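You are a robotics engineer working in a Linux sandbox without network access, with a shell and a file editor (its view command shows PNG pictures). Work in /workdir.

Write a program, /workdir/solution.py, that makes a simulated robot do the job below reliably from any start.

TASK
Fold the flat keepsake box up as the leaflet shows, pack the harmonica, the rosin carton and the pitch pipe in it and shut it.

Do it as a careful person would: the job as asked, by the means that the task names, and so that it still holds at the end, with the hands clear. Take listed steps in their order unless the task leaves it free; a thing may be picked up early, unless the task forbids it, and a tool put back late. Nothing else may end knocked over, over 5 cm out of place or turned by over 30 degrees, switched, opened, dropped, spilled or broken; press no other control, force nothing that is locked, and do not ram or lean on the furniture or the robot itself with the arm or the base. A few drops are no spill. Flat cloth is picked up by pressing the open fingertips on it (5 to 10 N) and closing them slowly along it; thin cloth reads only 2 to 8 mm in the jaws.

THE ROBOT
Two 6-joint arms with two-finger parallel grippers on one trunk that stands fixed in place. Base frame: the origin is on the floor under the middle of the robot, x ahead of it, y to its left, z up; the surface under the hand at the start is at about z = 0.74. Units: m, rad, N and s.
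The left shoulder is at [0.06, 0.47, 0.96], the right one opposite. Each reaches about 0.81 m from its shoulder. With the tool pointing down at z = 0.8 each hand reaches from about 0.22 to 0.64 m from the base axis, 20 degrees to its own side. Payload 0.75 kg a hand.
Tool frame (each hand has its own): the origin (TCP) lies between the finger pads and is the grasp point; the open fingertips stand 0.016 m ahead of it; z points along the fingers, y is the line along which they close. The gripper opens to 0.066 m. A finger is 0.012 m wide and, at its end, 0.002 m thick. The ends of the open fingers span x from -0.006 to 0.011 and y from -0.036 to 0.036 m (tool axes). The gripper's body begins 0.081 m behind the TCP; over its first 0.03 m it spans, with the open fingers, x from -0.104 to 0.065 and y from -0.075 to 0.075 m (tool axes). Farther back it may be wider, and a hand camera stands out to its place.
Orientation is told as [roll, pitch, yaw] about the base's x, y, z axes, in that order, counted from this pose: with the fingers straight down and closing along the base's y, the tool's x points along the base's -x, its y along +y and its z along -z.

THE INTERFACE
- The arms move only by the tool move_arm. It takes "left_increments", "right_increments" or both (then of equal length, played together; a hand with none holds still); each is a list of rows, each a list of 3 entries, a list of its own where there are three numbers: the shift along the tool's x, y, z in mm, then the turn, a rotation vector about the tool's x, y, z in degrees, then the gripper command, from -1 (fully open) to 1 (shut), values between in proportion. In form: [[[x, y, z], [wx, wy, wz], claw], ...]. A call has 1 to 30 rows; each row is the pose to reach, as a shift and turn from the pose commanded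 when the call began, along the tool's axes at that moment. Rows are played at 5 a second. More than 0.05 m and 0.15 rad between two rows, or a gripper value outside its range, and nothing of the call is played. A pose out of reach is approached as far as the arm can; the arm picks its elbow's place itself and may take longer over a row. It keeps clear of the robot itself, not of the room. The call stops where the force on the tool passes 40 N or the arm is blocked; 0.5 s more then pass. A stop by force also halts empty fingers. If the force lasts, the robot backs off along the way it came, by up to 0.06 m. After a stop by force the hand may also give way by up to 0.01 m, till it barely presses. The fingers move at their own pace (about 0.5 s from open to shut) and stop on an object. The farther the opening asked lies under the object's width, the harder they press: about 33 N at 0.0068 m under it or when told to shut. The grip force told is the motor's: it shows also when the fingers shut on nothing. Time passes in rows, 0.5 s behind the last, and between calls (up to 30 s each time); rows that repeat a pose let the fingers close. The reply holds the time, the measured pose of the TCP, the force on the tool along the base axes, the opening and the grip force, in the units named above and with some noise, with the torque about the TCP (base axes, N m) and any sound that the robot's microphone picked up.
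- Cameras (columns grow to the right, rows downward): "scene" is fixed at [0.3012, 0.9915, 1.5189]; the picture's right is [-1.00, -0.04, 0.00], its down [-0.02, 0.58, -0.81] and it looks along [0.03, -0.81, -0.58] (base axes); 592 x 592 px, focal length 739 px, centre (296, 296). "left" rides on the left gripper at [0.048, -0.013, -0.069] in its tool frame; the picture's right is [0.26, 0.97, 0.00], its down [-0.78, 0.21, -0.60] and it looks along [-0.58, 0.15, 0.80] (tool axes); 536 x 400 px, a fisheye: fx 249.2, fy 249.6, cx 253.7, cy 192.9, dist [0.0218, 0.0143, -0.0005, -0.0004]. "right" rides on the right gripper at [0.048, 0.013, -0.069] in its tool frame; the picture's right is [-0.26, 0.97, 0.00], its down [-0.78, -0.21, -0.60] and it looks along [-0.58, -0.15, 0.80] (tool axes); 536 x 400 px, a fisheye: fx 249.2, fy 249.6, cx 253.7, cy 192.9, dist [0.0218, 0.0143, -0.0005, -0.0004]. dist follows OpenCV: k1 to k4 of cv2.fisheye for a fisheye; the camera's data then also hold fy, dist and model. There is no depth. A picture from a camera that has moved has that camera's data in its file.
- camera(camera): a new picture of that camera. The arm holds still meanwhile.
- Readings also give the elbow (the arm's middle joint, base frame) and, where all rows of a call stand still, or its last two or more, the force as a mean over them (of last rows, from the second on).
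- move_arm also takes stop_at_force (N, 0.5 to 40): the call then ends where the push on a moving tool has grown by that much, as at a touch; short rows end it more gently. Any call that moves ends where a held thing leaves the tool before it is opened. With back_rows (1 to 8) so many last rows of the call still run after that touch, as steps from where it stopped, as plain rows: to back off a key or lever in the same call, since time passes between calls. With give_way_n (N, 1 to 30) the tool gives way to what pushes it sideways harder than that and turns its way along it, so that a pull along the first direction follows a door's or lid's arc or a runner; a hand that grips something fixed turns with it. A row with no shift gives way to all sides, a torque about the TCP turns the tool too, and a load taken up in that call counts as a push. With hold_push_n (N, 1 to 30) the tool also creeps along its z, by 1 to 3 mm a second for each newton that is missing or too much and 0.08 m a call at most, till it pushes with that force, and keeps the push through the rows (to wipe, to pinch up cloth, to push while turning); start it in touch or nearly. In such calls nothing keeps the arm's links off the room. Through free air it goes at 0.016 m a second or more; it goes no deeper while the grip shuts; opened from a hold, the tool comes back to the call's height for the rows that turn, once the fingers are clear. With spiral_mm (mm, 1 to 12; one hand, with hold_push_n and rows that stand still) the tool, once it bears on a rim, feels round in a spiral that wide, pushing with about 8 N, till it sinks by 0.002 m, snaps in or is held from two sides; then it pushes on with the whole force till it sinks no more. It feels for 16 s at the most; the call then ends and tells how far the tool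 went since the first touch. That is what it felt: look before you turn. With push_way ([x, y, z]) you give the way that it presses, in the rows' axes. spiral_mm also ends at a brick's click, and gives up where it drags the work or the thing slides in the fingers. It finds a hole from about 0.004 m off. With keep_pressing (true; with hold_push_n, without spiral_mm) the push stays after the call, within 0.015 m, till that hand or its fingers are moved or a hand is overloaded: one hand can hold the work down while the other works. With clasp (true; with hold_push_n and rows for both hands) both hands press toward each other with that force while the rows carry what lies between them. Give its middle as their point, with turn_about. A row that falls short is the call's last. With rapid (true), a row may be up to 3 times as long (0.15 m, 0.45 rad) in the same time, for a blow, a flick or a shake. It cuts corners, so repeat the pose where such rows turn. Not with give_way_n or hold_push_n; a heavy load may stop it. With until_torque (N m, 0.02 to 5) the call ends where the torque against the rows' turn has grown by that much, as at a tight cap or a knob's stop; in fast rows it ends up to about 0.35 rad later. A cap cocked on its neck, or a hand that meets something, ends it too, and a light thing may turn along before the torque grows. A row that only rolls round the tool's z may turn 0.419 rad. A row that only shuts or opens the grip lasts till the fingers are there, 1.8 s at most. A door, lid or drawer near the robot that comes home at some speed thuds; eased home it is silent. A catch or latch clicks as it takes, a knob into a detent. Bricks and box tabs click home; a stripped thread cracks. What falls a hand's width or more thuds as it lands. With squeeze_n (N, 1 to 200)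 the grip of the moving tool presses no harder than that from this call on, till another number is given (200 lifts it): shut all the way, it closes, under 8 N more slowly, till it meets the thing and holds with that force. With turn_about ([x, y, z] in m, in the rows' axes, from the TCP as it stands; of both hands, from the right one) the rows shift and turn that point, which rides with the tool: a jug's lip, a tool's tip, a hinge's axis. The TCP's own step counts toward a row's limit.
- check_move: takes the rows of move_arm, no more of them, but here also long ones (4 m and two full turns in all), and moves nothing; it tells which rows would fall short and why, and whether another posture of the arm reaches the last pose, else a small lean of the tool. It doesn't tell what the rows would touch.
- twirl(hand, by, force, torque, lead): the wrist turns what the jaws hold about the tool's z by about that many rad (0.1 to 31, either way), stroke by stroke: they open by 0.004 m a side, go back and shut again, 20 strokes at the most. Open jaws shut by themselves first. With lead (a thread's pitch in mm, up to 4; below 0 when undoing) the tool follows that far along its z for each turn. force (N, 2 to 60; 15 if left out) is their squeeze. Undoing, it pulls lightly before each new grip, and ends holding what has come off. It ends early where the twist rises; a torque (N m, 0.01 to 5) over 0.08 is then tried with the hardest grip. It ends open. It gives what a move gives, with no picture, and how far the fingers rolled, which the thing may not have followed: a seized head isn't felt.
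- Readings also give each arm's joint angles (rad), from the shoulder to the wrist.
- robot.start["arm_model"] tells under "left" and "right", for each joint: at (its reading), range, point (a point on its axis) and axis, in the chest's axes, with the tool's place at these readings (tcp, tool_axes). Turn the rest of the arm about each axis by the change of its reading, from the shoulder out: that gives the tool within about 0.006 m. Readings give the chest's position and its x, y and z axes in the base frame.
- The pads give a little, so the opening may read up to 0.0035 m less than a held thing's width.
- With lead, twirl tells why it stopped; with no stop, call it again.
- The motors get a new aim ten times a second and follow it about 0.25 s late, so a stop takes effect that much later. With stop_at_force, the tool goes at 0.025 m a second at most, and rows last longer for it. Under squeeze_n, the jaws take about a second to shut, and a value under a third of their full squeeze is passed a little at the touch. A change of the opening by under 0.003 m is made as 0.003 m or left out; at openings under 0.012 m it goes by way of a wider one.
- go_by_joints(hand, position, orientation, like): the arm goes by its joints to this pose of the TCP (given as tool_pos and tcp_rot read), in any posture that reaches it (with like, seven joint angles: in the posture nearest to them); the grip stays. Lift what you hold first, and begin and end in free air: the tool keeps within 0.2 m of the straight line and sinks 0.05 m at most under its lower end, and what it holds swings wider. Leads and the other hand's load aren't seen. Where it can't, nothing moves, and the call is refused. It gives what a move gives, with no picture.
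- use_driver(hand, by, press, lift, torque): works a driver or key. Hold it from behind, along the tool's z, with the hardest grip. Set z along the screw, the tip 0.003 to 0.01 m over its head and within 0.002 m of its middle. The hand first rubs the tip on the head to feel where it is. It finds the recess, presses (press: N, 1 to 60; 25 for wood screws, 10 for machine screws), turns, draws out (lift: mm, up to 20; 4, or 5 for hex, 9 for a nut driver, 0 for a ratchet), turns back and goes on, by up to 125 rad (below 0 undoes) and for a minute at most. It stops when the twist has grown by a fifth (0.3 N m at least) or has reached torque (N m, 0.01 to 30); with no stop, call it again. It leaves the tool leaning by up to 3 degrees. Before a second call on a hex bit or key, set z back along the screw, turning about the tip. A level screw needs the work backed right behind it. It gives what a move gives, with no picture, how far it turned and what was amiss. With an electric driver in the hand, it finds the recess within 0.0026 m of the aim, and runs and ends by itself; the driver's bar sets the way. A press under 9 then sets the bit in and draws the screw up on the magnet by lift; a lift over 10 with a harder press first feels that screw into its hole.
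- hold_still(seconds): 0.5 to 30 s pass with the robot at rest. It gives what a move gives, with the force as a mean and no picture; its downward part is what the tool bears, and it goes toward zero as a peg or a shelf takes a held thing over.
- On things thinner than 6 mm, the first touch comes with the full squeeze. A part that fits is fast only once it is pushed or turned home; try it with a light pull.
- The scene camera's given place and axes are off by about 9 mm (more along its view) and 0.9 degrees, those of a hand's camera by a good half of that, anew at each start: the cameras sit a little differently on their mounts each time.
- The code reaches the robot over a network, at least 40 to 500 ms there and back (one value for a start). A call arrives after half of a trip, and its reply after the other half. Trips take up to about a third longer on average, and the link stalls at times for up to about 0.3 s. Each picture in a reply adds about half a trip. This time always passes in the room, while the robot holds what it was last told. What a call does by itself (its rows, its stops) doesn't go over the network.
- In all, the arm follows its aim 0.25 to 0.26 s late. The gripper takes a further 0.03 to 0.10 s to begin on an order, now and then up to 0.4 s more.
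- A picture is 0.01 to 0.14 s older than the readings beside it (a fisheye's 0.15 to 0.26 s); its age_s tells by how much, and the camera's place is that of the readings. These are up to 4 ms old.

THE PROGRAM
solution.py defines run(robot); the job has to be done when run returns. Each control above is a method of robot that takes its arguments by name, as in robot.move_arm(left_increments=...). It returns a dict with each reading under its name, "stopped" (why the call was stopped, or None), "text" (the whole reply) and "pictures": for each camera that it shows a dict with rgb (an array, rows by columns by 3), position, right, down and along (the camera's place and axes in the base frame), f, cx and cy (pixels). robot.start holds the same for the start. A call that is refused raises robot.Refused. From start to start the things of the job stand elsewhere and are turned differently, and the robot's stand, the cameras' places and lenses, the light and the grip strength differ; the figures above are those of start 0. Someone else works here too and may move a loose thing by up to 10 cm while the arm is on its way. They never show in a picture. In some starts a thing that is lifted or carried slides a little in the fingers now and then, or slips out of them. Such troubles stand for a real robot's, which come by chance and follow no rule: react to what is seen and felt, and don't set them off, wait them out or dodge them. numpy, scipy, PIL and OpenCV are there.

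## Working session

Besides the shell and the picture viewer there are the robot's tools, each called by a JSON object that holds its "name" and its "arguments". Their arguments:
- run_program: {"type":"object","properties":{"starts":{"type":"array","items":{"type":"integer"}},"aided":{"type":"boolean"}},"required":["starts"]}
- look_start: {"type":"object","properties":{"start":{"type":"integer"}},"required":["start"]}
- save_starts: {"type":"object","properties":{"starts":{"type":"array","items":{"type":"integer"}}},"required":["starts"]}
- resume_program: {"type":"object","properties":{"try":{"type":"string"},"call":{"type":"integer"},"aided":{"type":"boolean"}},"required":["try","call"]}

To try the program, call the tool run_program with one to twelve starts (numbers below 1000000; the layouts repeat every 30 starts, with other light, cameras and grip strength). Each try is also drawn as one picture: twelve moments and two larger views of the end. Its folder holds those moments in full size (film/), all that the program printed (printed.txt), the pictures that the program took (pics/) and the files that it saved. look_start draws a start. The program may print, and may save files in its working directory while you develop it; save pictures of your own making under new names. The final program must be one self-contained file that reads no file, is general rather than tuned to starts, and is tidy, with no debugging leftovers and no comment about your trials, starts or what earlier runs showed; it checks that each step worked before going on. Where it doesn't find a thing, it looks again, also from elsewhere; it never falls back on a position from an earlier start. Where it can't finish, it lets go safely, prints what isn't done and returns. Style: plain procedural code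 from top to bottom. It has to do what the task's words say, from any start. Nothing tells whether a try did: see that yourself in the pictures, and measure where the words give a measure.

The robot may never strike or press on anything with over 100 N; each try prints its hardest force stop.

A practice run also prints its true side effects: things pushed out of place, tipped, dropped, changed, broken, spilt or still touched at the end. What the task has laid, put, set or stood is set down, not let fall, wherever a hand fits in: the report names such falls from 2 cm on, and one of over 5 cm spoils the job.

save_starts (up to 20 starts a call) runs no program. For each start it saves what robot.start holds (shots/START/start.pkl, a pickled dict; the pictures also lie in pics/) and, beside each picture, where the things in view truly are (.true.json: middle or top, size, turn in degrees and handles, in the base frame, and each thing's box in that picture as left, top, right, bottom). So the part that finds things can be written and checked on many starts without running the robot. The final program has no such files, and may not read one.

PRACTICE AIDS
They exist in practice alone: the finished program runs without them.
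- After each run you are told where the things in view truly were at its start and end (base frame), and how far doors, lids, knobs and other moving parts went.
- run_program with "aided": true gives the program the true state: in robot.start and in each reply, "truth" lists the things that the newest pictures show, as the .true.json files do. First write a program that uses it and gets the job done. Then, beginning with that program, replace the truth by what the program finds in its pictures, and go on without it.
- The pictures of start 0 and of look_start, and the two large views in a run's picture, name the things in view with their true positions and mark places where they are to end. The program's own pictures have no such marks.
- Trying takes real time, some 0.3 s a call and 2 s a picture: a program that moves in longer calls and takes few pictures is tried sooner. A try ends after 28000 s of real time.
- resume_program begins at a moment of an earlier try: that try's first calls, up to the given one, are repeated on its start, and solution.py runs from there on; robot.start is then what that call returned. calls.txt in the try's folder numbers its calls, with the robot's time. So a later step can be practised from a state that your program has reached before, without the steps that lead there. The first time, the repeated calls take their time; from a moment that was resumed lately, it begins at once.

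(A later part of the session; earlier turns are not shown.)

```bash
cd /workdir; cat src/1core.py src/2see.py
```

```text
"""Fold the keepsake box, pack the harmonica, the rosin carton and the pitch pipe, and shut it.

Box frame: u runs across the box away from the robot, v toward its front wall, z up from the table.
Lengths are in m, forces in N, joint angles in rad and all other angles in degrees.
"""
import re

import cv2
import numpy as np
from scipy.ndimage import map_coordinates
from scipy.spatial.transform import Rotation

TABLE = 0.74
CARD = 0.003
EX, EY, UP = np.eye(3)
ZERO = np.zeros(3)
HANDS = ('left', 'right')
FINGERS_DOWN = np.diag([-1.0, 1.0, -1.0])
OPEN = 0.066
TIP = np.array([0.0037, 0, 0.016])      # between the fingertips, in tool axes
WRIST = 0.2                             # from the wrist to the TCP
REACH = 0.588                           # from the shoulder to the wrist
JOINTS = [0, 1, 3, 4, 5, 6]
FRICTION = np.array([2.0, 12.6, 7.0, 3.0, 3.5, 3.5]) / 1000     # how far a joint trails its aim
SAG = np.array([0, 35, 18, 40, 10, 0]) / 1000                   # per m of lever under gravity
STIFFNESS = np.array([86, 340, 290, 22, 75, 20.0])              # N m / rad

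NOW = {}        # the robot and its newest reply
ARM = {}        # per hand: kinematics, calibration and last command
BOX = {}        # 'pose' (x, y, turn) and 'folds' (angle of each panel)


# ---------------------------------------------------------------- geometry

def sin(degrees):
    return np.sin(np.radians(degrees))


def cos(degrees):
    return np.cos(np.radians(degrees))


def norm(vector):
    return np.linalg.norm(vector)


def unit(vector):
    return vector / np.linalg.norm(vector, axis=-1, keepdims=True)


def matrix(rotvec):
    return cv2.Rodrigues(np.array(rotvec, float))[0]


def rotvec(R):
    return Rotation.from_matrix(R).as_rotvec()


def rot(axis, degrees):
    return matrix(unit(axis) * np.radians(degrees))


def down(closing):
    """The tool pointing straight down, its fingers closing along a level direction."""
    return np.array([np.cross(closing, -UP), closing, -UP]).T


def between(a, b, share):
    return a[0] + (b[0] - a[0]) * share, matrix(rotvec(b[1] @ a[1].T) * share) @ a[1]


def steps(a, b, step, turn):
    """How many rows of at most that step and turn lead from one pose to another."""
    return int(max(norm(b[0] - a[0]) / step, norm(rotvec(b[1] @ a[1].T)) / turn)) + 1


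def adjust(residuals, x, spread, scale, rounds=2):
    """Robust least squares with a prior of that spread round zero; gives x and its uncertainty."""
    for _ in range(rounds):
        r = residuals(x)
        J = np.array([residuals(x + 1e-4 * step) - r for step in np.diag(spread)]).T / 1e-4
        weight = 0.25 / (scale ** 2 + r ** 2)
        covariance = np.linalg.inv(J.T @ (J * weight[:, None]) + np.eye(len(x)))
        x = x - spread * (covariance @ (J.T @ (weight * r) + x / spread))
    return x, spread * np.sqrt(np.diag(covariance))


# ---------------------------------------------------------------- the arms

def forward(hand, q):
    """TCP position, tool axes and Jacobian at these joint angles."""
    arm = ARM[hand]
    R, shift, axes, points = np.eye(3), ZERO, [], []
    for axis, point, angle in zip(arm['axes'], arm['points'], q - arm['at']):
        axes.append(R @ axis)
        points.append(R @ point + shift)
        turn = matrix(axis * angle)
        shift, R = shift + R @ (point - turn @ point), R @ turn
    p = R @ arm['tcp'] + shift
    return p, R @ arm['tool'], np.vstack([np.cross(axes, p - points).T, np.transpose(axes)])


def inverse(hand, p, R, q):
    """Joint angles near q for a pose, and whether the arm can take them."""
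    for _ in range(40):
        here, axes, J = forward(hand, q)
        error = np.r_[p - here, rotvec(R @ axes.T)]
        if abs(error).max() < 1e-5:
            break
        step = np.linalg.solve(J.T @ J + 1e-6 * np.eye(6), J.T @ error)
        q = q + step * min(1, 0.3 / abs(step).max())
    low, high = ARM[hand]['range'].T
    return q, abs(error).max() < 1e-4 and (q > low + 0.03).all() and (q < high - 0.03).all() and q[2] > 0.4


def posture(hand, p, R):
    """Joint angles with the wrist unflipped for a true TCP pose, or None."""
    arm = ARM[hand]
    to_wrist, at_rest = p - WRIST * R[:, 2] - arm['shoulder'], arm['tcp'] - arm['shoulder']
    if norm(to_wrist) > REACH + 0.008:
        return None
    swing = arm['at'][0] + np.arctan2(at_rest[1], at_rest[0]) - np.arctan2(to_wrist[1], to_wrist[0])
    for roll in (0, 2, -2):
        q = inverse(hand, p - arm['base'], R, np.array([swing, 0.5, 1.3, 0, 1.3, roll]))[0]
        q[5] = (q[5] + np.pi) % (2 * np.pi) - np.pi
        q, good = inverse(hand, p - arm['base'], R, q)
        if good and q[4] > 0.1 and abs(q[3]) < 2:
            return q
    return None


def clear_of_trunk(p, R):
    corners = [(x, y, z) for x, side, z in ((0.028, 0.075, -0.1), (-0.028, 0.075, -0.1), (-0.104, 0.024, -0.12),
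                                            (0.065, 0.03, -0.08), (0, 0.03, -0.25)) for y in (side, -side)]
    return (p[0] + corners @ R[0]).min() > 0.18


def reachable(hand, poses):
    """Whether the fingertips can go through these poses one after the other."""
    arm = ARM[hand]
    poses = [(pose[0] - pose[1] @ TIP, pose[1]) for pose in poses]
    q = posture(hand, *poses[0])
    for p, R in poses:
        if q is None or not clear_of_trunk(p, R) or norm(p - WRIST * R[:, 2] - arm['shoulder']) > REACH + 0.008:
            return False
        q, good = inverse(hand, p - arm['base'], R, q)
        if not good or abs(q[5] - arm['offsets'][5]) > 2.95:
            return False
    return True


def read_pose(hand):
    reply = NOW['reply']
    turn = Rotation.from_euler('xyz', reply[hand + '_tcp_rot']).as_matrix()
    return np.array(reply[hand + '_tool_pos'], float), turn @ FINGERS_DOWN


def true_pose(hand):
    arm = ARM[hand]
    p, R, _ = forward(hand, arm['q'] + arm['offsets'])
    return p + arm['base'], R


def finger(side, opening):
    """The tip of one finger, in tool axes."""
    return TIP + EY * side * opening / 2


def where(hand, tip=TIP):
    p, R = true_pose(hand)
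    return p + R @ tip


def width(hand):
    return NOW['reply'][hand + '_grip_width']


def force(hand):
    return np.array(NOW['reply'][hand + '_ft_force'])


def set_up(robot):
    NOW.update(robot=robot, reply=robot.start, clicked=False)
    chest = np.array(robot.start['chest position'])
    for hand in HANDS:
        model = robot.start['arm_model'][hand]
        picture = robot.start['pictures'][hand]
        p, R = read_pose(hand)
        points = np.array(model['point'])[JOINTS] + chest
        arm = ARM[hand] = dict(
            at=np.array(model['at'])[JOINTS], range=np.array(model['range'])[JOINTS], points=points,
            axes=unit(np.array(model['axis'])[JOINTS]), shoulder=points[1], tcp=model['tcp'] + chest,
            tool=Rotation.from_matrix(np.transpose(model['tool_axes'])).as_matrix(),
            offsets=np.zeros(6), base=ZERO, bias=np.zeros(6), lag=np.zeros(6), strain=np.zeros(6),
            command=(p + 0.007 * UP, FINGERS_DOWN), opening=OPEN, carrying=False,
            mount=(R.T @ (picture['position'] - p),
                   R.T @ np.c_[picture['right'], picture['down'], picture['along']]))
        arm['q'] = arm['wanted'] = inverse(hand, p, R, arm['at'])[0]
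        arm['aim'] = true_pose(hand)


# ---------------------------------------------------------------- moving

def row(point, R, opening, push=ZERO, tip=TIP):
    """One step of a move: that tip at that point, pushing with that force."""
    return point - R @ tip, R, opening, push, tip


def commands(hand, rows):
    """The poses to command so that the soft joints bring the tool where the rows want it."""
    arm = ARM[hand]
    q, lag, result = arm['wanted'], arm['lag'], []
    for p, R, opening, push, tip in rows:
        goal, good = inverse(hand, p - arm['base'], R, q + arm['offsets'])
        if not good:
            raise RuntimeError(f'the {hand} hand cannot reach {np.round(p, 3)}')
        goal = goal - arm['offsets']
        lag, q = np.clip(lag + (goal - q) / 0.0007, -1, 1), goal
        J = forward(hand, q)[2]
        strain = (J[:3].T @ push + J[3:].T @ np.cross(R @ tip, push)) / STIFFNESS
        lag, arm['strain'] = np.clip(lag + (strain - arm['strain']) / 0.002, -1, 1), strain
        if push[2] < 0:     # in touch, the lead given against friction would add to the push
            extra = np.linalg.solve(J.T, STIFFNESS * lag * FRICTION)[2] * min(1, -push[2] / 10)
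            strain = strain - (J[2] + np.cross(R @ tip, UP) @ J[3:]) * extra / STIFFNESS
        pose = forward(hand, q + strain + lag * FRICTION + SAG * J[2] + arm['bias'])[:2]
        result.append(pose + (dict(opening=opening, wanted=q, lag=lag, aim=(p, R)),))
    return result


def subdivide(plans):
    """Split the commands of both hands alike where a step is too long for one row."""
    last = {hand: ARM[hand]['command'] for hand in plans}
    result = {hand: [] for hand in plans}
    for i in range(max(map(len, plans.values()))):
        goal = {hand: plan[min(i, len(plan) - 1)] for hand, plan in plans.items()}
        count = max(steps(last[hand], goal[hand], 0.045, 0.14) for hand in plans)
        for hand in plans:
            result[hand] += [between(last[hand], goal[hand], (k + 1) / count) + goal[hand][2:] for k in range(count)]
        last = goal
    return result


def send(plans, **options):
    """Play the first 30 commands of each plan and note the joint angles that come of it."""
    increments = {}
    for hand, plan in plans.items():
        p0, R0 = ARM[hand]['command']
        increments[hand + '_increments'] = [
            [(R0.T @ (p - p0) * 1000).tolist(), np.degrees(rotvec(R0.T @ R)).tolist(),
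             float(np.clip(1 - 2 * state['opening'] / OPEN, -1, 1))] for p, R, state in plan[:30]]
    reply = NOW['reply'] = NOW['robot'].move_arm(**increments, **options)
    for hand in HANDS:
        ARM[hand]['q'] = inverse(hand, *read_pose(hand), np.array(reply[hand + '_joint angles'])[JOINTS])[0]
    NOW['clicked'] |= 'click' in reply['text']
    return reply


def slacken(hand):
    ARM[hand].update(command=read_pose(hand), wanted=ARM[hand]['q'], aim=true_pose(hand))


def recover(moving, why):
    """A stop lets both arms go slack; one that was holding the box down takes that up again."""
    holding = {hand: dict(ARM[hand]) for hand in HANDS
               if hand not in moving and ARM[hand]['strain'].any() and f'{hand} hand' not in why}
    for hand in HANDS:
        slacken(hand)
    for hand, before in holding.items():
        plan = [between(ARM[hand]['command'], before['command'], k / 4) + (before,) for k in (1, 2, 3, 4)]
        if send(subdivide({hand: plan}))['stopped']:
            recover(HANDS, why)
        else:
            ARM[hand].update(before, q=ARM[hand]['q'])


def play(moves, free=False, **options):
    """Play the rows of one or both hands; False if a force stopped them.

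    After a move through free air, what is left of the error corrects later commands.
    """
    plans, hindered = {hand: commands(hand, rows) for hand, rows in moves.items()}, 0
    while all(plans.values()):
        plans = subdivide(plans)
        reply = send(plans, **options)
        short = re.search(r'out of reach.*?row (\d+)', reply['text'])
        done, hindered = (int(short.group(1)), hindered + 1) if short else (30, hindered)
        for hand, plan in plans.items():
            arm = ARM[hand]
            p, R, state = plan[:done][-1]
            arm.update(state, command=(p, R))
            if f'{hand} hand out of reach' in reply['text']:
                slacken(hand)
                arm['command'] = commands(hand, [arm['aim'] + (0, ZERO, TIP)])[0][:2]
        if reply['stopped']:
            recover(plans, reply['stopped'])
            if 'held thing' not in reply['stopped'] or any(ARM[hand]['carrying'] for hand in plans):
                return False
            done = max(1, int(re.search(r'row (\d+)', reply['stopped']).group(1)) - 1)
        if hindered > 12:
            raise RuntimeError('the robot is in its own way')
        plans = {hand: plan[done:] for hand, plan in plans.items()}
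    if free:
        for hand in moves:
            arm = ARM[hand]
            arm['bias'] = arm['bias'] + 0.8 * np.where(abs(arm['lag']) > 0.99, arm['wanted'] - arm['q'], 0)
            arm['wanted'] = arm['q']
    return True


def path(hand, poses, step=0.025, tip=TIP, push=ZERO):
    """Rows along straight lines through poses (point, axes, opening); None keeps what was."""
    arm = ARM[hand]
    here, opening, rows = (arm['aim'][0] + arm['aim'][1] @ tip, arm['aim'][1]), arm['opening'], []
    for point, R, asked in poses:
        goal = np.array(point, float), here[1] if R is None else R
        opening = opening if asked is None else asked
        count = steps(here, goal, step, 0.1)
        rows += [row(*between(here, goal, (k + 1) / count), opening, push, tip) for k in range(count)]
        here = goal
    return rows


def go(hand, point, R=None, opening=None, step=0.025, tip=TIP, free=False):
    return play({hand: path(hand, [(point, R, opening)], step, tip)}, free)


def stay(hand, opening=None, count=2, push=ZERO, free=False, **options):
    arm = ARM[hand]
    opening = arm['opening'] if opening is None else opening
    return play({hand: [arm['aim'] + (opening, push, TIP)] * count}, free, **options)


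def arrive(hand, point, R=None, opening=None, step=0.025, tip=TIP):
    """Go to a pose in free air and take out what is left of the error."""
    return go(hand, point, R, opening, step, tip, True) and stay(hand, free=True)


def relax(hand):
    """Stop pushing: aim where the hand is."""
    ARM[hand].update(aim=true_pose(hand), wanted=ARM[hand]['q'], lag=np.zeros(6), strain=np.zeros(6))
    return stay(hand, count=3)


def press(hand, newtons):
    arm = ARM[hand]
    return play({hand: [arm['aim'] + (arm['opening'], -UP * newtons * k / 4, TIP) for k in (1, 2, 3, 4)]})


def bear(hand, rows, target=27, **options):
    """Play rows while pressing down, and steer that press toward the target; True once it is near."""
    arm = ARM[hand]
    rows = [(p, R, opening, push - UP * arm['press'], tip) for p, R, opening, push, tip in rows]
    if play({hand: rows}, **options):
        change = np.clip(0.7 * min(target - force(hand)[2], 34 - norm(force(hand))), -7, 7)
    else:
        change, arm['overloaded'] = -5, True
    arm['press'] = np.clip(arm['press'] + change, 5, 50)
    return abs(target - force(hand)[2]) < 4


def within_reach(hand, step):
    """The same row, drawn level toward the shoulder as far as the arm's length asks."""
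    p, R = step[:2]
    to_wrist = p - WRIST * R[:, 2] - ARM[hand]['shoulder']
    level = to_wrist * [1, 1, 0]
    excess = norm(level) - np.sqrt(max(REACH ** 2 - to_wrist[2] ** 2, 0.01))
    return (p - unit(level) * max(excess, 0),) + step[1:]


def lift(hand, height, opening=None):
    """Leave a touch gently and rise by that much."""
    start = where(hand)
< truncated lines 373-426 >
...ored([(0.0895, 0.1477), (0.0895, 0.1544)])),
        'inner wall': ('wall top', (0, 0.1544), (0, 1), mirrored(
            [(0.0895, 0.1544), (0.0864, 0.2036), (0.0676, 0.2036), (0.0676, 0.2076), (0.034, 0.2076), (0.034, 0.2036)])),
        'back wall': ('floor', (0, -0.0965), (0, -1), mirrored([(0.093, -0.0965), (0.093, -0.1475)])),
        'lid': ('back wall', (0, -0.1475), (0, -1), mirrored([(0.087, -0.1475), (0.087, -0.33)])),
        'flap': ('lid', (0, -0.33), (0, -1), mirrored([(0.08, -0.33), (0.0695, -0.372)]))}
    wall = np.array([(0.0915, -0.0932), (0.143, -0.0932), (0.143, 0.0932), (0.0915, 0.0932)])
    ear = np.array([(0.0945, 0.0932), (0.141, 0.0932), (0.141, 0.135), (0.132, 0.1525), (0.0945, 0.1525)])
    wing = np.array([(0.087, -0.154), (0.108, -0.165), (0.12, -0.18), (0.1295, -0.2), (0.1295, -0.307),
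                     (0.087, -0.3225)])
    for su, side in SIDES.items():
        panels[side + ' side'] = ('floor', (su * 0.0915, 0), (su, 0), wall * [su, 1])
        panels[side + ' wing'] = ('lid', (su * 0.087, 0), (su, 0), wing * [su, 1])
        for sv, end in ENDS.items():
            panels[f'{side} {end} ear'] = (side + ' side', (0, sv * 0.0932), (0, sv), ear * [su, sv])
    return panels


def list_rim():
    """Points round all panels: panel number, flat place, direction of the edge, distance from a corner."""
    rim = []
    for number, (_, _, _, outline) in enumerate(PANELS.values()):
        corners = np.c_[outline, np.full(len(outline), CARD / 2)]
        for a, b in zip(corners, np.roll(corners, -1, 0)):
            length = norm(b - a)
            for share in np.linspace(0, 1, int(length / 0.005) + 2)[:-1]:
                rim.append((number, a + (b - a) * share, unit(b - a), length * min(share, 1 - share)))
    return [np.array(column) for column in zip(*rim)]


PANELS = list_panels()
RIM_PANEL, RIM_PLACE, RIM_ALONG, RIM_FROM_CORNER = list_rim()


def placed(pose, folds, flat, panel):
    """Where points of the flat layout, each on its numbered panel, are on the folded box."""
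    frames = {None: (rot(UP, pose[2]), np.r_[pose[:2], TABLE])}
    for name, (parent, hinge, out, _) in PANELS.items():
        R, shift = frames[parent]
        hinge, turn = np.array([*hinge, CARD / 2]), matrix(np.radians(folds[name]) * np.array([out[1], -out[0], 0]))
        frames[name] = R @ turn, shift + R @ (hinge - turn @ hinge)
    turns, shifts = (np.array([frames[name][k] for name in PANELS])[panel] for k in (0, 1))
    return np.einsum('nij,nj->ni', turns, flat) + shifts


def box_axes():
    return rot(UP, BOX['pose'][2]).T[:2]


def at(u, v, z):
    return np.r_[BOX['pose'][:2], TABLE] + rot(UP, BOX['pose'][2]) @ [u, v, z]


# ---------------------------------------------------------------- pictures

SHADE = 0.205       # nearer than this x the trunk shades or hides the table


def project(view, points):
    x, y, z = np.moveaxis((points - view['eye']) @ view['axes'], -1, 0)
    r = np.hypot(x, y) + 1e-12
    angle = np.arctan2(r, z)
    k, square = view['dist'], angle ** 2
    angle = angle * (1 + square * (k[0] + square * (k[1] + square * (k[2] + square * k[3]))))
    return np.stack([view['cx'] + view['f'] * angle * x / r, view['cy'] + view['fy'] * angle * y / r], -1)


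def sample(image, pixels):
    return map_coordinates(image, [pixels[..., 1], pixels[..., 0]], order=1)


def nudged(view, change):
    return dict(view, eye=view['eye'] + change[:3], axes=matrix(change[3:6]) @ view['axes'])


def make_view(hand, picture):
    """A hand's picture with its camera's place and a map of how yellow, as card is, each pixel looks."""
    p, R = true_pose(hand)
    eye, axes = ARM[hand]['mount']
    rgb = picture['rgb'].astype(np.float32)
    soft = cv2.GaussianBlur(rgb, (0, 0), 1.2) + 8
    return dict(picture, hand=hand, q=ARM[hand]['q'], opening=width(hand), eye=p + R @ eye, axes=R @ axes,
                rgb=cv2.GaussianBlur(rgb, (0, 0), 0.7), yellow=np.log(soft[..., 1] / soft[..., 2]))


def take_view(hand):
    stay(hand)
    return make_view(hand, NOW['robot'].camera(camera=hand)['pictures'][hand])


def mask_fingers(view, margin):
    """Note which pixels of that hand's camera are free of its open fingers."""
    eye, axes = ARM[view['hand']]['mount']
    blade = [(0, 0, 16), (10, 0, 16), (10, 2, 16), (0, 2, 16), (-25, 6, -54), (20, 5, -34), (20, 24, -34),
             (-25, 33, -54), (20, 33, -54), (20, 6, -54)]
    root = [(x, y, z) for x, z in ((20, -28), (28, -33), (31, -42), (28, -52), (22, -80), (-25, -80), (-27, -50))
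            for y in (5, 33)]
    rows, columns = np.indices(view['yellow'].shape)
    hidden = (np.hypot(columns - view['cx'], rows - view['cy']) > 272).astype(np.uint8)
    hidden[[0, -1]] = hidden[:, [0, -1]] = 1
    share = np.linspace(0, 1, 7)[:, None, None, None]
    for side in (-1, 1):
        for corners in (blade, root):
            corners = (np.array(corners) / 1000 + EY * OPEN / 2) * [1, side, 1]
            points = (corners[:, None] * share + corners[None] * (1 - share)).reshape(-1, 3)
            pixels = project(dict(view, eye=eye, axes=axes), points)
            cv2.fillConvexPoly(hidden, cv2.convexHull(pixels.astype(np.int32)), 1)
    ARM[view['hand']]['free'] = 1 - cv2.dilate(hidden, np.ones((2 * margin + 1,) * 2, np.uint8)).astype(np.float32)


def card_votes(view):
    """+1 where a pixel shows card, -1 where it does not, 0 where it cannot tell."""
    arm = ARM[view['hand']]
    table, card = arm['yellows']
    return np.float32(np.clip(((view['yellow'] - table) / (card - table) - 0.45) * 5, -1, 1) * arm['free'])


def table_map(view, image, low, high, cell, height=CARD):
    """An image laid onto the table, rows along x and columns along y."""
    x, y = np.meshgrid(np.arange(low[0], high[0], cell), np.arange(low[1], high[1], cell), indexing='ij')
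    pixels = project(view, np.dstack([x, y, np.full(x.shape, TABLE + height)])).astype(np.float32)
    return cv2.remap(image, pixels, None, cv2.INTER_LINEAR)


def paint(shape, faces):
    image = np.zeros(shape, np.uint8)
    for face in faces:
        for number in range(len(PANELS)):
            cv2.fillPoly(image, [np.round(face[RIM_PANEL == number] * 8).astype(np.int32)], 1, shift=3)
    return image


def silhouette(view, pose, folds):
    faces = [project(view, placed(pose, folds, RIM_PLACE + z * UP, RIM_PANEL)) for z in (-CARD / 2, CARD / 2)]
    image = paint(view['yellow'].shape, faces + [(faces[0] + faces[1]) / 2])
    return cv2.morphologyEx(image, cv2.MORPH_CLOSE, np.ones((3, 3), np.uint8)).astype(np.float32), faces


def search_pose(views, pose, folds, radius, turns):
    """The pose within that radius and those turns whose shadows on the table cover the most card."""
    cell = 0.003
    size = int(2 * radius / cell)
    shifts = np.dstack(np.indices((size, size))) * cell - radius
    scores = -600 * np.linalg.norm(shifts, axis=2) - abs(turns)[:, None, None]
    for view in views:
        rays = placed(pose, folds, RIM_PLACE, RIM_PANEL) - view['eye']
        drop = np.maximum(-rays[:, 2:], 0.04)
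        shadow = (view['eye'] + rays * (view['eye'][2] - TABLE - CARD) / drop)[:, :2] - pose[:2]
        shadows = [np.clip(shadow @ rot(UP, turn)[:2, :2].T, -0.5, 0.5) for turn in turns]
        low, high = np.min(shadows, (0, 1)), np.max(shadows, (0, 1))
        votes = table_map(view, card_votes(view), pose[:2] + low - radius, pose[:2] + high + radius, cell)
        votes[:max(0, int((SHADE - pose[0] - low[0] + radius) / cell))] = 0
        for score, outline in zip(scores, shadows):
            template = paint(((high - low) / cell).astype(int), [((outline - low) / cell)[:, ::-1]])
            score += cv2.matchTemplate(votes, template.astype(np.float32), cv2.TM_CCORR)[:size, :size]
    turn, i, j = np.unravel_index(scores.argmax(), scores.shape)
    return pose + np.r_[shifts[i, j], turns[turn]]


def search_fold(views, pose, folds, name, expected, doubt):
    """The angle of one panel at which the box covers the most card."""
    angles = np.arange(max(expected - 3 * doubt, -45 if name.endswith('ear') else 0), min(expected + 3 * doubt, 120), 3)
    scores = -8 * ((angles - expected) / doubt) ** 2
    for view in views:
        votes = card_votes(view)
        scores += [(votes * silhouette(view, pose, dict(folds, **{name: angle}))[0]).sum() for angle in angles]
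    return angles[scores.argmax()]


def find_edges(view, pose, folds, window):
    """The box's outline points, with the nearest step from card to no card and whether there is one."""
    image, (below, above) = silhouette(view, pose, folds)
    along = project(view, placed(pose, folds, RIM_PLACE + 0.001 * RIM_ALONG, RIM_PANEL)) - (below + above) / 2
    out = unit(along[:, ::-1] * [1, -1] + 1e-9)
    out *= np.where(sample(image, above + 5 * out) > sample(image, above - 5 * out), -1, 1)[:, None]
    top_first = ((above - below) * out).sum(1) > 0
    edge = np.where(top_first[:, None], above, below)
    free = ARM[view['hand']]['free']
    keep = (RIM_FROM_CORNER > 0.003) & (sample(image, edge - 1.5 * out) > 0.5)
    keep &= placed(pose, folds, RIM_PLACE, RIM_PANEL)[:, 0] > SHADE
    for distance in (1.7, 5):
        keep &= sample(image, edge + distance * out) < 0.3
    for distance in (-3, 3):
        keep &= sample(free, edge + distance * out) > 0.99
    edge, out = edge[keep], out[keep]
    offsets = np.arange(-window - 4, window + 4.1, 0.5)
    lines = edge[:, None] + offsets[:, None] * out[:, None]
    votes = np.cumsum(sample(card_votes(view), lines), 1)
    step = (2 * votes[:, 8:-8] - votes[:, :-16] - votes[:, 16:]) / 16
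    index = (step - 0.3 * abs(offsets[8:-8]) / window).argmax(1)
    found = step[np.arange(len(step)), index] > 0.52
    rough = edge + offsets[8 + index, None] * out
    offsets = np.arange(-4, 4.1, 0.25)
    lines = rough[:, None] + offsets[:, None] * out[:, None]
    colours = np.dstack([sample(view['rgb'][..., k], lines) for k in range(3)])
    contrast = colours[:, :6].mean(1) - colours[:, -6:].mean(1)
    profile = (colours * contrast[:, None]).sum(2)
    slope = profile[:, :-4] - profile[:, 4:]
    slope = np.maximum(slope - 0.5 * slope.max(1, keepdims=True), 0) + 1e-9
    seen = rough + (slope @ offsets[2:-2] / slope.sum(1))[:, None] * out
    flat = RIM_PLACE[keep] + top_first[keep, None] * UP * CARD / 2
    return dict(flat=flat, panel=RIM_PANEL[keep], seen=seen, out=out, found=found)


def misses(view, pose, folds, edges):
    """By how many pixels each outline point lies off the step found for it."""
    pixels = project(view, placed(pose, folds, edges['flat'], edges['panel']))
    return ((pixels - edges['seen']) * edges['out']).sum(1) * edges['found']


def fit_box(views, pose, folds, doubts, slack=(0.001, 0.004), windows=(10, 6, 3, 3)):
    """Fit the pose and the folds that are in doubt (name: degrees) to the outline in these views."""
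    spread = np.r_[0.02, 0.02, 10, list(doubts.values()), np.tile(np.repeat(slack, 3), len(views))]

    def states(x):
        changed = dict(folds, **{name: folds[name] + change for name, change in zip(doubts, x[3:])})
        return [(nudged(view, own), pose + x[:3], changed) for view, own in zip(views, x[3 + len(doubts):].reshape(-1, 6))]

    def residuals(x):
        return np.concatenate([misses(*state, own) for state, own in zip(states(x), edges)])

    x = np.zeros(len(spread))
    for window in windows:
        edges = [find_edges(*state, window) for state in states(x)]
        x, error = adjust(residuals, x, spread, max(window / 4, 1))
    for state, own in zip(states(x), edges):
        own['found'] &= abs(misses(*state, own)) < 2
    found = np.concatenate([own['found'] for own in edges])
    cover = sum((card_votes(state[0]) * silhouette(*state)[0]).sum() for state in states(x))
    return dict(zip(('view', 'pose', 'folds'), states(x)[0]), edges=edges[0], share=found.sum() / (len(found) + 10),
                cover=cover, error=error[:3], doubts=dict(zip(doubts, error[3:])), all=list(zip(states(x), edges)))


def read_box(views, guess, doubts, turn):
    """Find the box near where it was, turned by up to that much, and measure the folds in doubt round a guess."""
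    pose, folds = BOX['pose'], dict(guess)
    held = [name for name in PANELS if folds[name] == 90 or (name.endswith('ear') and folds[name] > 66)]
    bent = [name for name in PANELS if abs(folds[name]) > 2 and name not in held]
    doubts = dict(dict.fromkeys(bent, 2), **doubts)
    for radius, turns in ((0.13, np.arange(-turn, turn + 1, 3)), (0.02, np.arange(-3, 3.1, 1.5))):
        pose = search_pose(views, pose, folds, radius, turns)
        for name, doubt in doubts.items():
            if doubt >= 8:
                folds[name] = search_fold(views, pose, folds, name, guess[name], doubt)
    return fit_box(views, pose, folds, {name: min(doubt, 10) for name, doubt in doubts.items()})


# ---------------------------------------------------------------- calibration on the flat blank

FLAT = dict.fromkeys(PANELS, 0.0)


def find_blank(view, guess, radius, turns):
    """Fit the flat blank to a view whose camera is only roughly known."""
    pose = search_pose([view], guess, FLAT, radius, turns)
    return fit_box([view], pose, FLAT, {}, (0.01, 0.06), (24, 16, 10, 6, 3, 3))


def guess_yellows(view, low, high):
    """A first idea of how yellow table and card are, from a part of the table that shows both."""
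    seen = table_map(view, ARM[view['hand']]['free'], low, high, 0.004) > 0.99
    ARM[view['hand']]['yellows'] = np.percentile(table_map(view, view['yellow'], low, high, 0.004)[seen], [12, 85])


def learn_yellows(fit):
    view = fit['view']
    image = silhouette(view, fit['pose'], FLAT)[0]
    free = ARM[view['hand']]['free'] > 0
    around = cv2.dilate(image, np.ones((31, 31))) > cv2.dilate(image, np.ones((7, 7)))
    ARM[view['hand']]['yellows'] = [np.median(view['yellow'][free & part]) for part in (around, image > 0)]


def point_camera(hand, eye, target, across, signs=(1, -1), clear=0.12):
    """Bring the camera as near to that place as the arm allows, the picture's long side along across."""
    arm = ARM[hand]
    home = np.array([0.35, 0.25 if hand == 'left' else -0.3, eye[2]])
    for share in np.linspace(0, 1, 15):
        place, options = eye + (home - eye) * share, []
        for sign in signs:
            R = down(sign * across)
            gaze, wanted = R @ unit(np.array([-0.2, 0, 1])), unit(target - place)
            R = matrix(np.cross(gaze, wanted) / np.sinc(np.arccos(min(gaze @ wanted, 1)) / np.pi)) @ R
            point = place + R @ (TIP - arm['mount'][0])
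            q = posture(hand, point - R @ TIP, R)
            if reachable(hand, [(point, R)]) and q[2] > 0.55:
                options.append((abs(q - arm['q']).max(), point, R))
        if options:
            return travel(hand, *min(options, key=lambda option: option[0])[1:], OPEN, clear=clear)
    raise RuntimeError(f'the {hand} camera cannot be pointed at {np.round(target, 2)}')
```

```bash
cd /workdir; sed -n 366,408p src/1core.py; echo ------; sed -n 1,22p src/2see.py; echo -----; cat src/3cal.py src/4look.py
```

```text
    excess = norm(level) - np.sqrt(max(REACH ** 2 - to_wrist[2] ** 2, 0.01))
    return (p - unit(level) * max(excess, 0),) + step[1:]


def lift(hand, height, opening=None):
    """Leave a touch gently and rise by that much."""
    start = where(hand)
    rows = path(hand, [(start + 0.008 * UP, None, opening)], 0.003)
    rows += [within_reach(hand, row(start + z * UP, *rows[-1][1:3]))
             for z in np.linspace(0.008, height, int(height / 0.025) + 2)[1:]]
    return play({hand: rows})


def travel(hand, point, R, opening=None, tip=TIP, clear=0.09):
    """Rise to a clear height over the table, swing over by the joints and come down to a pose."""
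    arm = ARM[hand]
    opening = arm['opening'] if opening is None else opening
    here, point = where(hand, tip), np.array(point, float)
    floor = TABLE + clear
    rows = path(hand, [(np.r_[here[:2], max(here[2], floor)], None, None)], tip=tip)
    rows = [within_reach(hand, step) for step in rows]
    top = np.r_[point[:2], max(point[2], floor)]
    first = inverse(hand, rows[-1][0] - arm['base'], rows[-1][1], arm['wanted'] + arm['offsets'])[0]
    last = posture(hand, *within_reach(hand, row(top, R, opening, tip=tip))[:2])
    if last is None:
        raise RuntimeError(f'the {hand} hand cannot get over {np.round(point, 3)}')
    count = int(abs((last - first) * [1.5, 1.5, 1.5, 1, 1, 1]).max() / 0.12) + 1
    for k in range(count):
        p, axes, _ = forward(hand, first + (last - first) * (k + 1) / count)
        p = p + arm['base']
        p[2] = max(p[2], floor - (axes @ tip)[2])
        while k < count - 1 and not clear_of_trunk(p, axes):
            p[0] += 0.004
        rows.append(within_reach(hand, (p, axes, opening, ZERO, tip)))
    count = int((top[2] - point[2]) / 0.025) + 1
    rows += [within_reach(hand, row(top + (point - top) * (k + 1) / count, R, opening, tip=tip)) for k in range(count)]
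    if not play({hand: rows}, True) and not arm['carrying']:
        raise RuntimeError(f'the {hand} hand met something on its way')


def park(hand, clear=0.2):
    side = 1 if hand == 'left' else -1
    travel(hand, [0.3, 0.3 * side if side > 0 else -0.42, TABLE + max(clear, 0.24)], FINGERS_DOWN, OPEN, clear=clear)
------


# ---------------------------------------------------------------- the box as hinged panels

SIDES = {1: 'far', -1: 'near'}
ENDS = {1: 'front', -1: 'back'}


def mirrored(half):
    return half + [(-u, v) for u, v in half[::-1]]


def list_panels():
    """Each panel's parent, a point on its hinge, the way out from the hinge, and its flat outline."""
    panels = {
        'floor': (None, (0, 0), (0, 1), mirrored([(0.0915, -0.0965), (0.0915, 0.0967)])),
        'front wall': ('floor', (0, 0.0967), (0, 1), mirrored([(0.093, 0.0967), (0.093, 0.1477)])),
        'wall top': ('front wall', (0, 0.1477), (0, 1), mirrored([(0.0895, 0.1477), (0.0895, 0.1544)])),
        'inner wall': ('wall top', (0, 0.1544), (0, 1), mirrored(
            [(0.0895, 0.1544), (0.0864, 0.2036), (0.0676, 0.2036), (0.0676, 0.2076), (0.034, 0.2076), (0.034, 0.2036)])),
        'back wall': ('floor', (0, -0.0965), (0, -1), mirrored([(0.093, -0.0965), (0.093, -0.1475)])),
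        'lid': ('back wall', (0, -0.1475), (0, -1), mirrored([(0.087, -0.1475), (0.087, -0.33)])),
-----


def finger_edges(opening):
    """Points on the fingers' outline in tool axes, each with a point farther along it and one inside."""
    tip, heel = np.array([[9.84, 0, 16], [0.07, 0, 16]]) / 1000
    edges = [(heel, np.array([-18, 4.97, -34]) / 1000, np.linspace(0.06, 0.8, 12)),
             (tip + 0.00189 * EY, np.array([15.9, 14.88, -14]) / 1000, np.linspace(0.1, 0.9, 12))]
    if opening > 0.06:
        edges.append((tip, heel, np.linspace(0.2, 0.8, 5)))
    points = np.array([[a + (b - a) * share, a + (b - a) * (share + 0.01), [0.002, 0.004, 0]]
                       for a, b, shares in edges for share in shares]) + [-0.0013, opening / 2, 0]
    return np.vstack([points, points * [1, -1, 1]]).transpose(1, 0, 2)


def fit_mount(hand, views):
    """Find how the camera really sits on the gripper, from the dark fingers seen against the card."""
    eye, axes = ARM[hand]['mount']
    cameras = [dict(view, eye=eye, axes=axes, light=view['rgb'][..., :2].sum(2)) for view in views]
    outlines = [finger_edges(view['opening']) for view in views]

    def measure(camera, outline, window):
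        edge, ahead, inside = project(camera, outline)
        out = unit((ahead - edge)[:, ::-1] * [1, -1])
        out *= np.sign(((edge - inside) * out).sum(1))[:, None]
        offsets = np.arange(-window - 1, window + 1.01, 0.25)
        light = sample(camera['light'], edge[:, None] + offsets[:, None] * out[:, None])
        rise = light[:, 8:] - light[:, :-8]
        weight = np.maximum(rise - 0.5 * rise.max(1, keepdims=True), 0) + 1e-9
        return edge + (weight @ offsets[4:-4] / weight.sum(1))[:, None] * out, out, rise.max(1) > 40

    def residuals(x):
        return np.concatenate([((project(nudged(camera, x), outline[0]) - seen) * out).sum(1)[found]
                               for camera, outline, (seen, out, found) in zip(cameras, outlines, marks)])

    best = (-1, None)
    for shift in np.vstack([ZERO, np.eye(3), -np.eye(3), [-1, 0, 1.5]]):
        x = np.r_[0.007 * shift, ZERO]
        for window in (20, 10, 4, 3):
            marks = [measure(nudged(camera, x), outline, window) for camera, outline in zip(cameras, outlines)]
            x = adjust(residuals, x, np.repeat([0.02, 0.012], 3), max(window / 5, 0.5), 4)[0]
        best = max(best, ((abs(residuals(x)) < 0.6).sum(), x), key=lambda entry: entry[0])
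    camera = nudged(cameras[0], best[1])
    ARM[hand]['mount'] = camera['eye'], camera['axes']
    return best[0] / sum(outline.shape[1] for outline in outlines)


def fit_arms(fits):
    """Find both arms' joint offsets and places, and the blank's pose; False if the views disagree."""
    pose = np.median([fit['pose'] for fit in fits], 0)

    def camera(fit, x):
        hand = fit['view']['hand']
        x = x[3:18] if hand == 'left' else x[18:]
        p, R, _ = forward(hand, fit['view']['q'] + x[:6])
        eye, axes = ARM[hand]['mount']
        turn = matrix(x[12:])
        return dict(fit['view'], eye=p + x[6:9] + R @ (x[9:12] + turn @ eye), axes=R @ turn @ axes)

    def residuals(x):
        return np.concatenate([misses(camera(fit, x), pose + x[:3], FLAT, fit['edges'])[fit['edges']['found']]
                               for fit in fits])

    spread = np.r_[0.03, 0.03, 5, np.tile(np.repeat([0.03, 0.03, 0.004, 0.0015, 0.01], 3), 2)]
    x = np.zeros(33)
    for scale in (30, 8, 2, 1):
        x = adjust(residuals, x, spread, scale)[0]
    misfits = [np.median(abs(misses(camera(fit, x), pose + x[:3], FLAT, fit['edges'])[fit['edges']['found']])) for fit in fits]
    note('fit arms', np.round(misfits, 1), x[3:] * 1000)
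    if sorted(misfits)[-3] > 1.8 or abs(x[[9, 10, 11, 24, 25, 26]]).max() > 0.016:
        return False
    BOX.update(pose=pose + x[:3], folds=dict(FLAT))
    for hand, own in zip(HANDS, (x[3:18], x[18:])):
        arm = ARM[hand]
        eye, axes = arm['mount']
        arm.update(offsets=own[:6], base=own[6:9], mount=(own[9:12] + matrix(own[12:]) @ eye, matrix(own[12:]) @ axes))
        p, R, _ = forward(hand, arm['wanted'] + arm['offsets'])
        arm['aim'] = p + arm['base'], R
    return True


def first_sight():
    """Find the flat blank roughly, from where the right hand stands or else from elsewhere."""
    view = make_view('right', NOW['reply']['pictures']['right'])
    mask_fingers(view, 14)
    guess_yellows(view, (0.2, -0.55), (0.55, 0.2))
    for x, y in ((0.36, -0.2), (0.4, -0.05), (0.36, -0.35), (0.45, -0.2), (0.3, -0.1)):
        for _ in range(2):
            fit = find_blank(view, np.array([0.37, -0.13, 0]), 0.26, np.arange(-60, 61, 4))
            learn_yellows(fit)
        if fit['share'] > 0.7:
            return fit['pose']
        park('left')
        point_camera('right', np.array([x - 0.05, y, TABLE + 0.38]), np.array([x, y, TABLE]), EY)
        view = take_view('right')
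        guess_yellows(view, (0.2, -0.55), (0.55, 0.2))
    raise RuntimeError('the flat box was not found')


TOURS = dict(       # the point (u, v) looked at, the eye's offset from it and height, and its turn
    right=[(0, -0.05, -0.05, 0, 0.33, 0), (0.1, 0.1, -0.12, 0.06, 0.22, -40), (0, 0.15, 0, 0.14, 0.2, -90),
           (-0.08, 0.1, 0.1, 0.04, 0.2, -100), (-0.03, -0.25, 0.08, -0.05, 0.2, -70), (0, -0.28, -0.04, -0.12, 0.2, 0),
           (0.05, -0.12, -0.1, 0.03, 0.19, 80), (0, 0.12, 0.02, 0.1, 0.22, 95), (0, 0.1, 0, 0.02, 0.2, 45),
           (0, -0.05, 0, 0.04, 0.3, 0)],
    left=[(0, 0.08, -0.03, 0.08, 0.32, 0), (0.1, 0.13, -0.12, 0.08, 0.2, -40), (0, 0.15, 0, 0.13, 0.19, -90),
          (-0.08, 0.13, 0.08, 0.08, 0.2, -100), (0, 0.16, -0.04, 0.02, 0.2, -60), (0, 0.15, -0.06, 0.15, 0.2, 0),
          (0.03, 0.15, -0.03, 0.12, 0.19, 80), (-0.04, 0.15, 0.03, 0.04, 0.22, 95), (0, 0.1, 0, 0.1, 0.27, 40)])


def survey_blank(hand, tour):
    """Views of the blank from many postures of one arm."""
    toward = 1 if hand == 'left' else -1
    fits = []
    for u, v, du, dv, height, turn in tour:
        point_camera(hand, at(u + du, v + toward * dv, height), at(u, v, 0), rot(UP, toward * turn) @ EY, (1,), 0.09)
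        view = take_view(hand)
        if not fits:
            guess_yellows(view, BOX['pose'][:2] - 0.25, BOX['pose'][:2] + 0.25)
            learn_yellows(find_blank(view, BOX['pose'], 0.13, np.arange(-30, 31, 3)))
        fit = find_blank(view, BOX['pose'], 0.13, np.arange(-30, 31, 3))
        if fit['share'] > 0.65:
            fits.append(fit)
            BOX['pose'] = fit['pose']
    return fits


def find_mount(hand):
    """Hold the fingers over the blank at several openings, and fit the camera's mount to them."""
    sign, middle = (1, 0.12) if hand == 'left' else (-1, -0.1)
    for v in (middle, middle - 0.05, middle + 0.05):
        point_camera(hand, at(0, v, 0.15), at(0, v - sign * 0.02, 0), sign * box_axes()[0], (1,))
        views = []
        for opening in (OPEN, 0.05, 0.033):
            stay(hand, opening, 3)
            views.append(take_view(hand))
        if fit_mount(hand, views) > 0.7:
            break
    mask_fingers(views[0], 4)


def calibrate():
    """Measure cameras and joints against the flat blank, since the motors' readings are degrees off."""
    BOX.update(pose=first_sight(), folds=dict(FLAT))
    for turn in range(3):       # the views disagree if the blank is moved between them
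        fits = []
        for hand, other in (HANDS[::-1], HANDS):
            park(other)
            if turn == 0:
                find_mount(hand)
            own = survey_blank(hand, TOURS[hand])
            if len(own) < 6:
                own += survey_blank(hand, [(u, v, du, dv + 0.03, height + 0.08, spin + 15)
                                           for u, v, du, dv, height, spin in TOURS[hand]])
            if len(own) < 4:
                raise RuntimeError(f'the {hand} camera does not see the flat box well enough')
            fits += own
        if fit_arms(fits):
            return
    raise RuntimeError('the cameras could not be calibrated')


# ---------------------------------------------------------------- looking at the box

def box_top():
    return placed(BOX['pose'], BOX['folds'], RIM_PLACE, RIM_PANEL)[:, 2].max() - TABLE


def over(hand, point, R, opening=None, tip=TIP):
    """Travel to a pose, high enough to pass over the box as it stands."""
    travel(hand, point, R, opening, tip, max(box_top() + 0.03, 0.06))


def look(hand, eyes, target, doubts=None, height=0.33, guesses=({},)):
    """Measure the box's pose and the folds in doubt from eyes (u, v); look from elsewhere if that fails.

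    Of several guesses at the folds, the one that then covers the most card counts.
    """
    for du, dv, dz, turn in ((0, 0, 0, 12), (0.03, -0.03, 0.04, 24), (-0.03, 0.04, 0.06, 45), (0.02, 0.02, -0.04, 45)):
        views = []
        for u, v in eyes:
            point_camera(hand, at(u + du, v + dv, height + dz), at(*target, 0), box_axes()[1], clear=box_top() + 0.035)
            views.append(take_view(hand))
        fits = [read_box(views, dict(BOX['folds'], **guess), doubts or {}, turn) for guess in guesses]
        fit = max(fits, key=lambda each: each['cover'])
        if len(fits) > 1: note('   guesses', [(round(each['cover']), round(each['share'], 2), [round(each['folds'][k]) for k in guesses[0]]) for each in fits])
        moved = norm(fit['pose'][:2] - BOX['pose'][:2])
        noted(fit, doubts)
        if fit['share'] > 0.5 and fit['error'][:2].max() < 0.003:
            BOX.update(pose=fit['pose'], folds=fit['folds'])
            if moved < 0.05:
                return
        elif fit['share'] > 0.35:
            BOX['pose'] = fit['pose']
    raise RuntimeError('the box was lost from sight')


def look_over(hand, doubts=None):
    look(hand, [(0, -0.03)], (0, -0.04), doubts)


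def look_at_fold(hand, name, doubt, others=None):
    """Look at a panel from inside and outside its hinge, which between them show any angle."""
    _, hinge, out, outline = PANELS[name]
    out, middle = np.array(out), np.mean(outline, 0)
    middle = middle + out * (out @ (hinge - middle))
    eyes = sorted([middle - 0.17 * out, middle + 0.08 * out], key=lambda eye: norm(at(*eye, 0) - where(hand)))
    look(hand, eyes, 0.6 * middle - [0, 0.02], dict(others or {}, **{name: doubt}))
    return BOX['folds'][name]


# ---------------------------------------------------------------- looking for the things to pack

THINGS = {      # length, width, grip in N, place (u, v) in the box
    'harmonica': (0.1, 0.027, 20, (0.036, 0)),
    'rosin carton': (0.052, 0.034, 8, (-0.025, -0.045)),
    'pitch pipe': (0.054, 0.054, 15, (-0.022, 0.025))}
THICK = 0.018
SEEN = {}       # per thing: its middle and the direction of its length


def thing_votes(view, name):
    """+1 where a pixel has that thing's colour, -1 where it has not, 0 where the fingers are."""
    free = ARM[view['hand']]['free']
    red, green, blue = np.moveaxis(np.log(view['rgb'] + 8), 2, 0)
    bare = table_map(view, card_votes(view), (0.25, -0.1), (0.55, 0.35), 0.005) < -0.9
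    redder, yellower, lighter = [tint - np.median(table_map(view, tint, (0.25, -0.1), (0.55, 0.35), 0.005)[bare])
                                 for tint in (red - green, green - blue, green)]
    margin = {'harmonica': np.min([lighter - 0.25, 3 * (0.09 - yellower), -2 * (redder + 0.06)], 0),
              'rosin carton': yellower - redder - 0.38,
              'pitch pipe': redder - 0.28}[name]
    lettering = np.ones((9, 9) if name == 'pitch pipe' else (3, 3))
    return cv2.morphologyEx(np.float32(np.clip(margin * 8, -1, 1)), cv2.MORPH_CLOSE, lettering) * free


def match_thing(views, name, low, high, cell):
    """How well, where and how turned a thing's shape best matches its colour in that part of the table."""
    length, breadth = THINGS[name][:2]
    height = THICK * (0.7 if name == 'rosin carton' else 1)
    votes = sum(table_map(view, thing_votes(view, name), low, high, cell, height) for view in views)
    votes /= np.maximum(sum(table_map(view, ARM[view['hand']]['free'], low, high, cell, height) for view in views), 1)
    half = int((length / 2 + 0.02) / cell)
    grid = np.dstack(np.mgrid[-half:half + 1, -half:half + 1]) * cell
    best = (-np.inf, None, None)
    for turn in range(0, 180, 3) if length > breadth else [0]:
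        axes = rot(UP, turn)
        outside = (abs(grid @ axes[:2, :2]) - [length / 2, breadth / 2]).max(2)
        if length == breadth:
            outside = np.linalg.norm(grid, axis=2) - length / 2
        core = np.clip(0.2 - outside / 0.004, 0, 1)
        ring = np.clip((0.013 - outside) / 0.004, 0, 1) - core
        scores = cv2.filter2D(votes, -1, np.float32(core / core.sum() - ring / ring.sum()) / 2)
        if scores.max() > best[0]:
            place = low + np.array(np.unravel_index(scores.argmax(), scores.shape)) * cell
            best = scores.max(), np.r_[place, TABLE], axes[:, 0]
    return best


def survey_things(names, height=0.37):
    """Look over the table on the left and note where each thing most likely lies."""
    views = []
    for eye, target, across in (((0.3, 0.2), (0.33, 0.19), EY), ((0.42, 0.22), (0.55, 0.19), EY),
                                ((0.4, 0.36), (0.45, 0.25), EX), ((0.4, 0.2), (0.45, 0.08), EX),
                                ((0.3, 0.1), (0.34, 0), EY)):
        point_camera('left', np.r_[eye, TABLE + height], np.r_[target, TABLE], across, (1,), box_top() + 0.035)
        views.append(take_view('left'))
    for name in names:
        score, *SEEN[name] = match_thing(views, name, np.array([0.18, -0.2]), np.array([0.76, 0.5]), 0.003)
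        note('survey', name, score, SEEN[name][0])


def find_thing(name):
    """Look at a thing from right above where it was, and over the whole table if it is not there."""
    for height in (0, 0.37, 0.3, 0.42):
        if height:
            survey_things([name], height)
        for _ in range(2):
            middle = SEEN[name][0]
            point_camera('left', middle + 0.27 * UP, middle, EY, clear=box_top() + 0.035)
            score, *place = match_thing([take_view('left')], name, middle[:2] - 0.15, middle[:2] + 0.15, 0.0015)
            note('hover', name, score, place[0], TR.get(name, {}).get('centre'))
            if score < 0.55:
                break
            SEEN[name] = place
            if norm(place[0] - middle) < 0.04:
                return
    raise RuntimeError(f'the {name} was not found')
```

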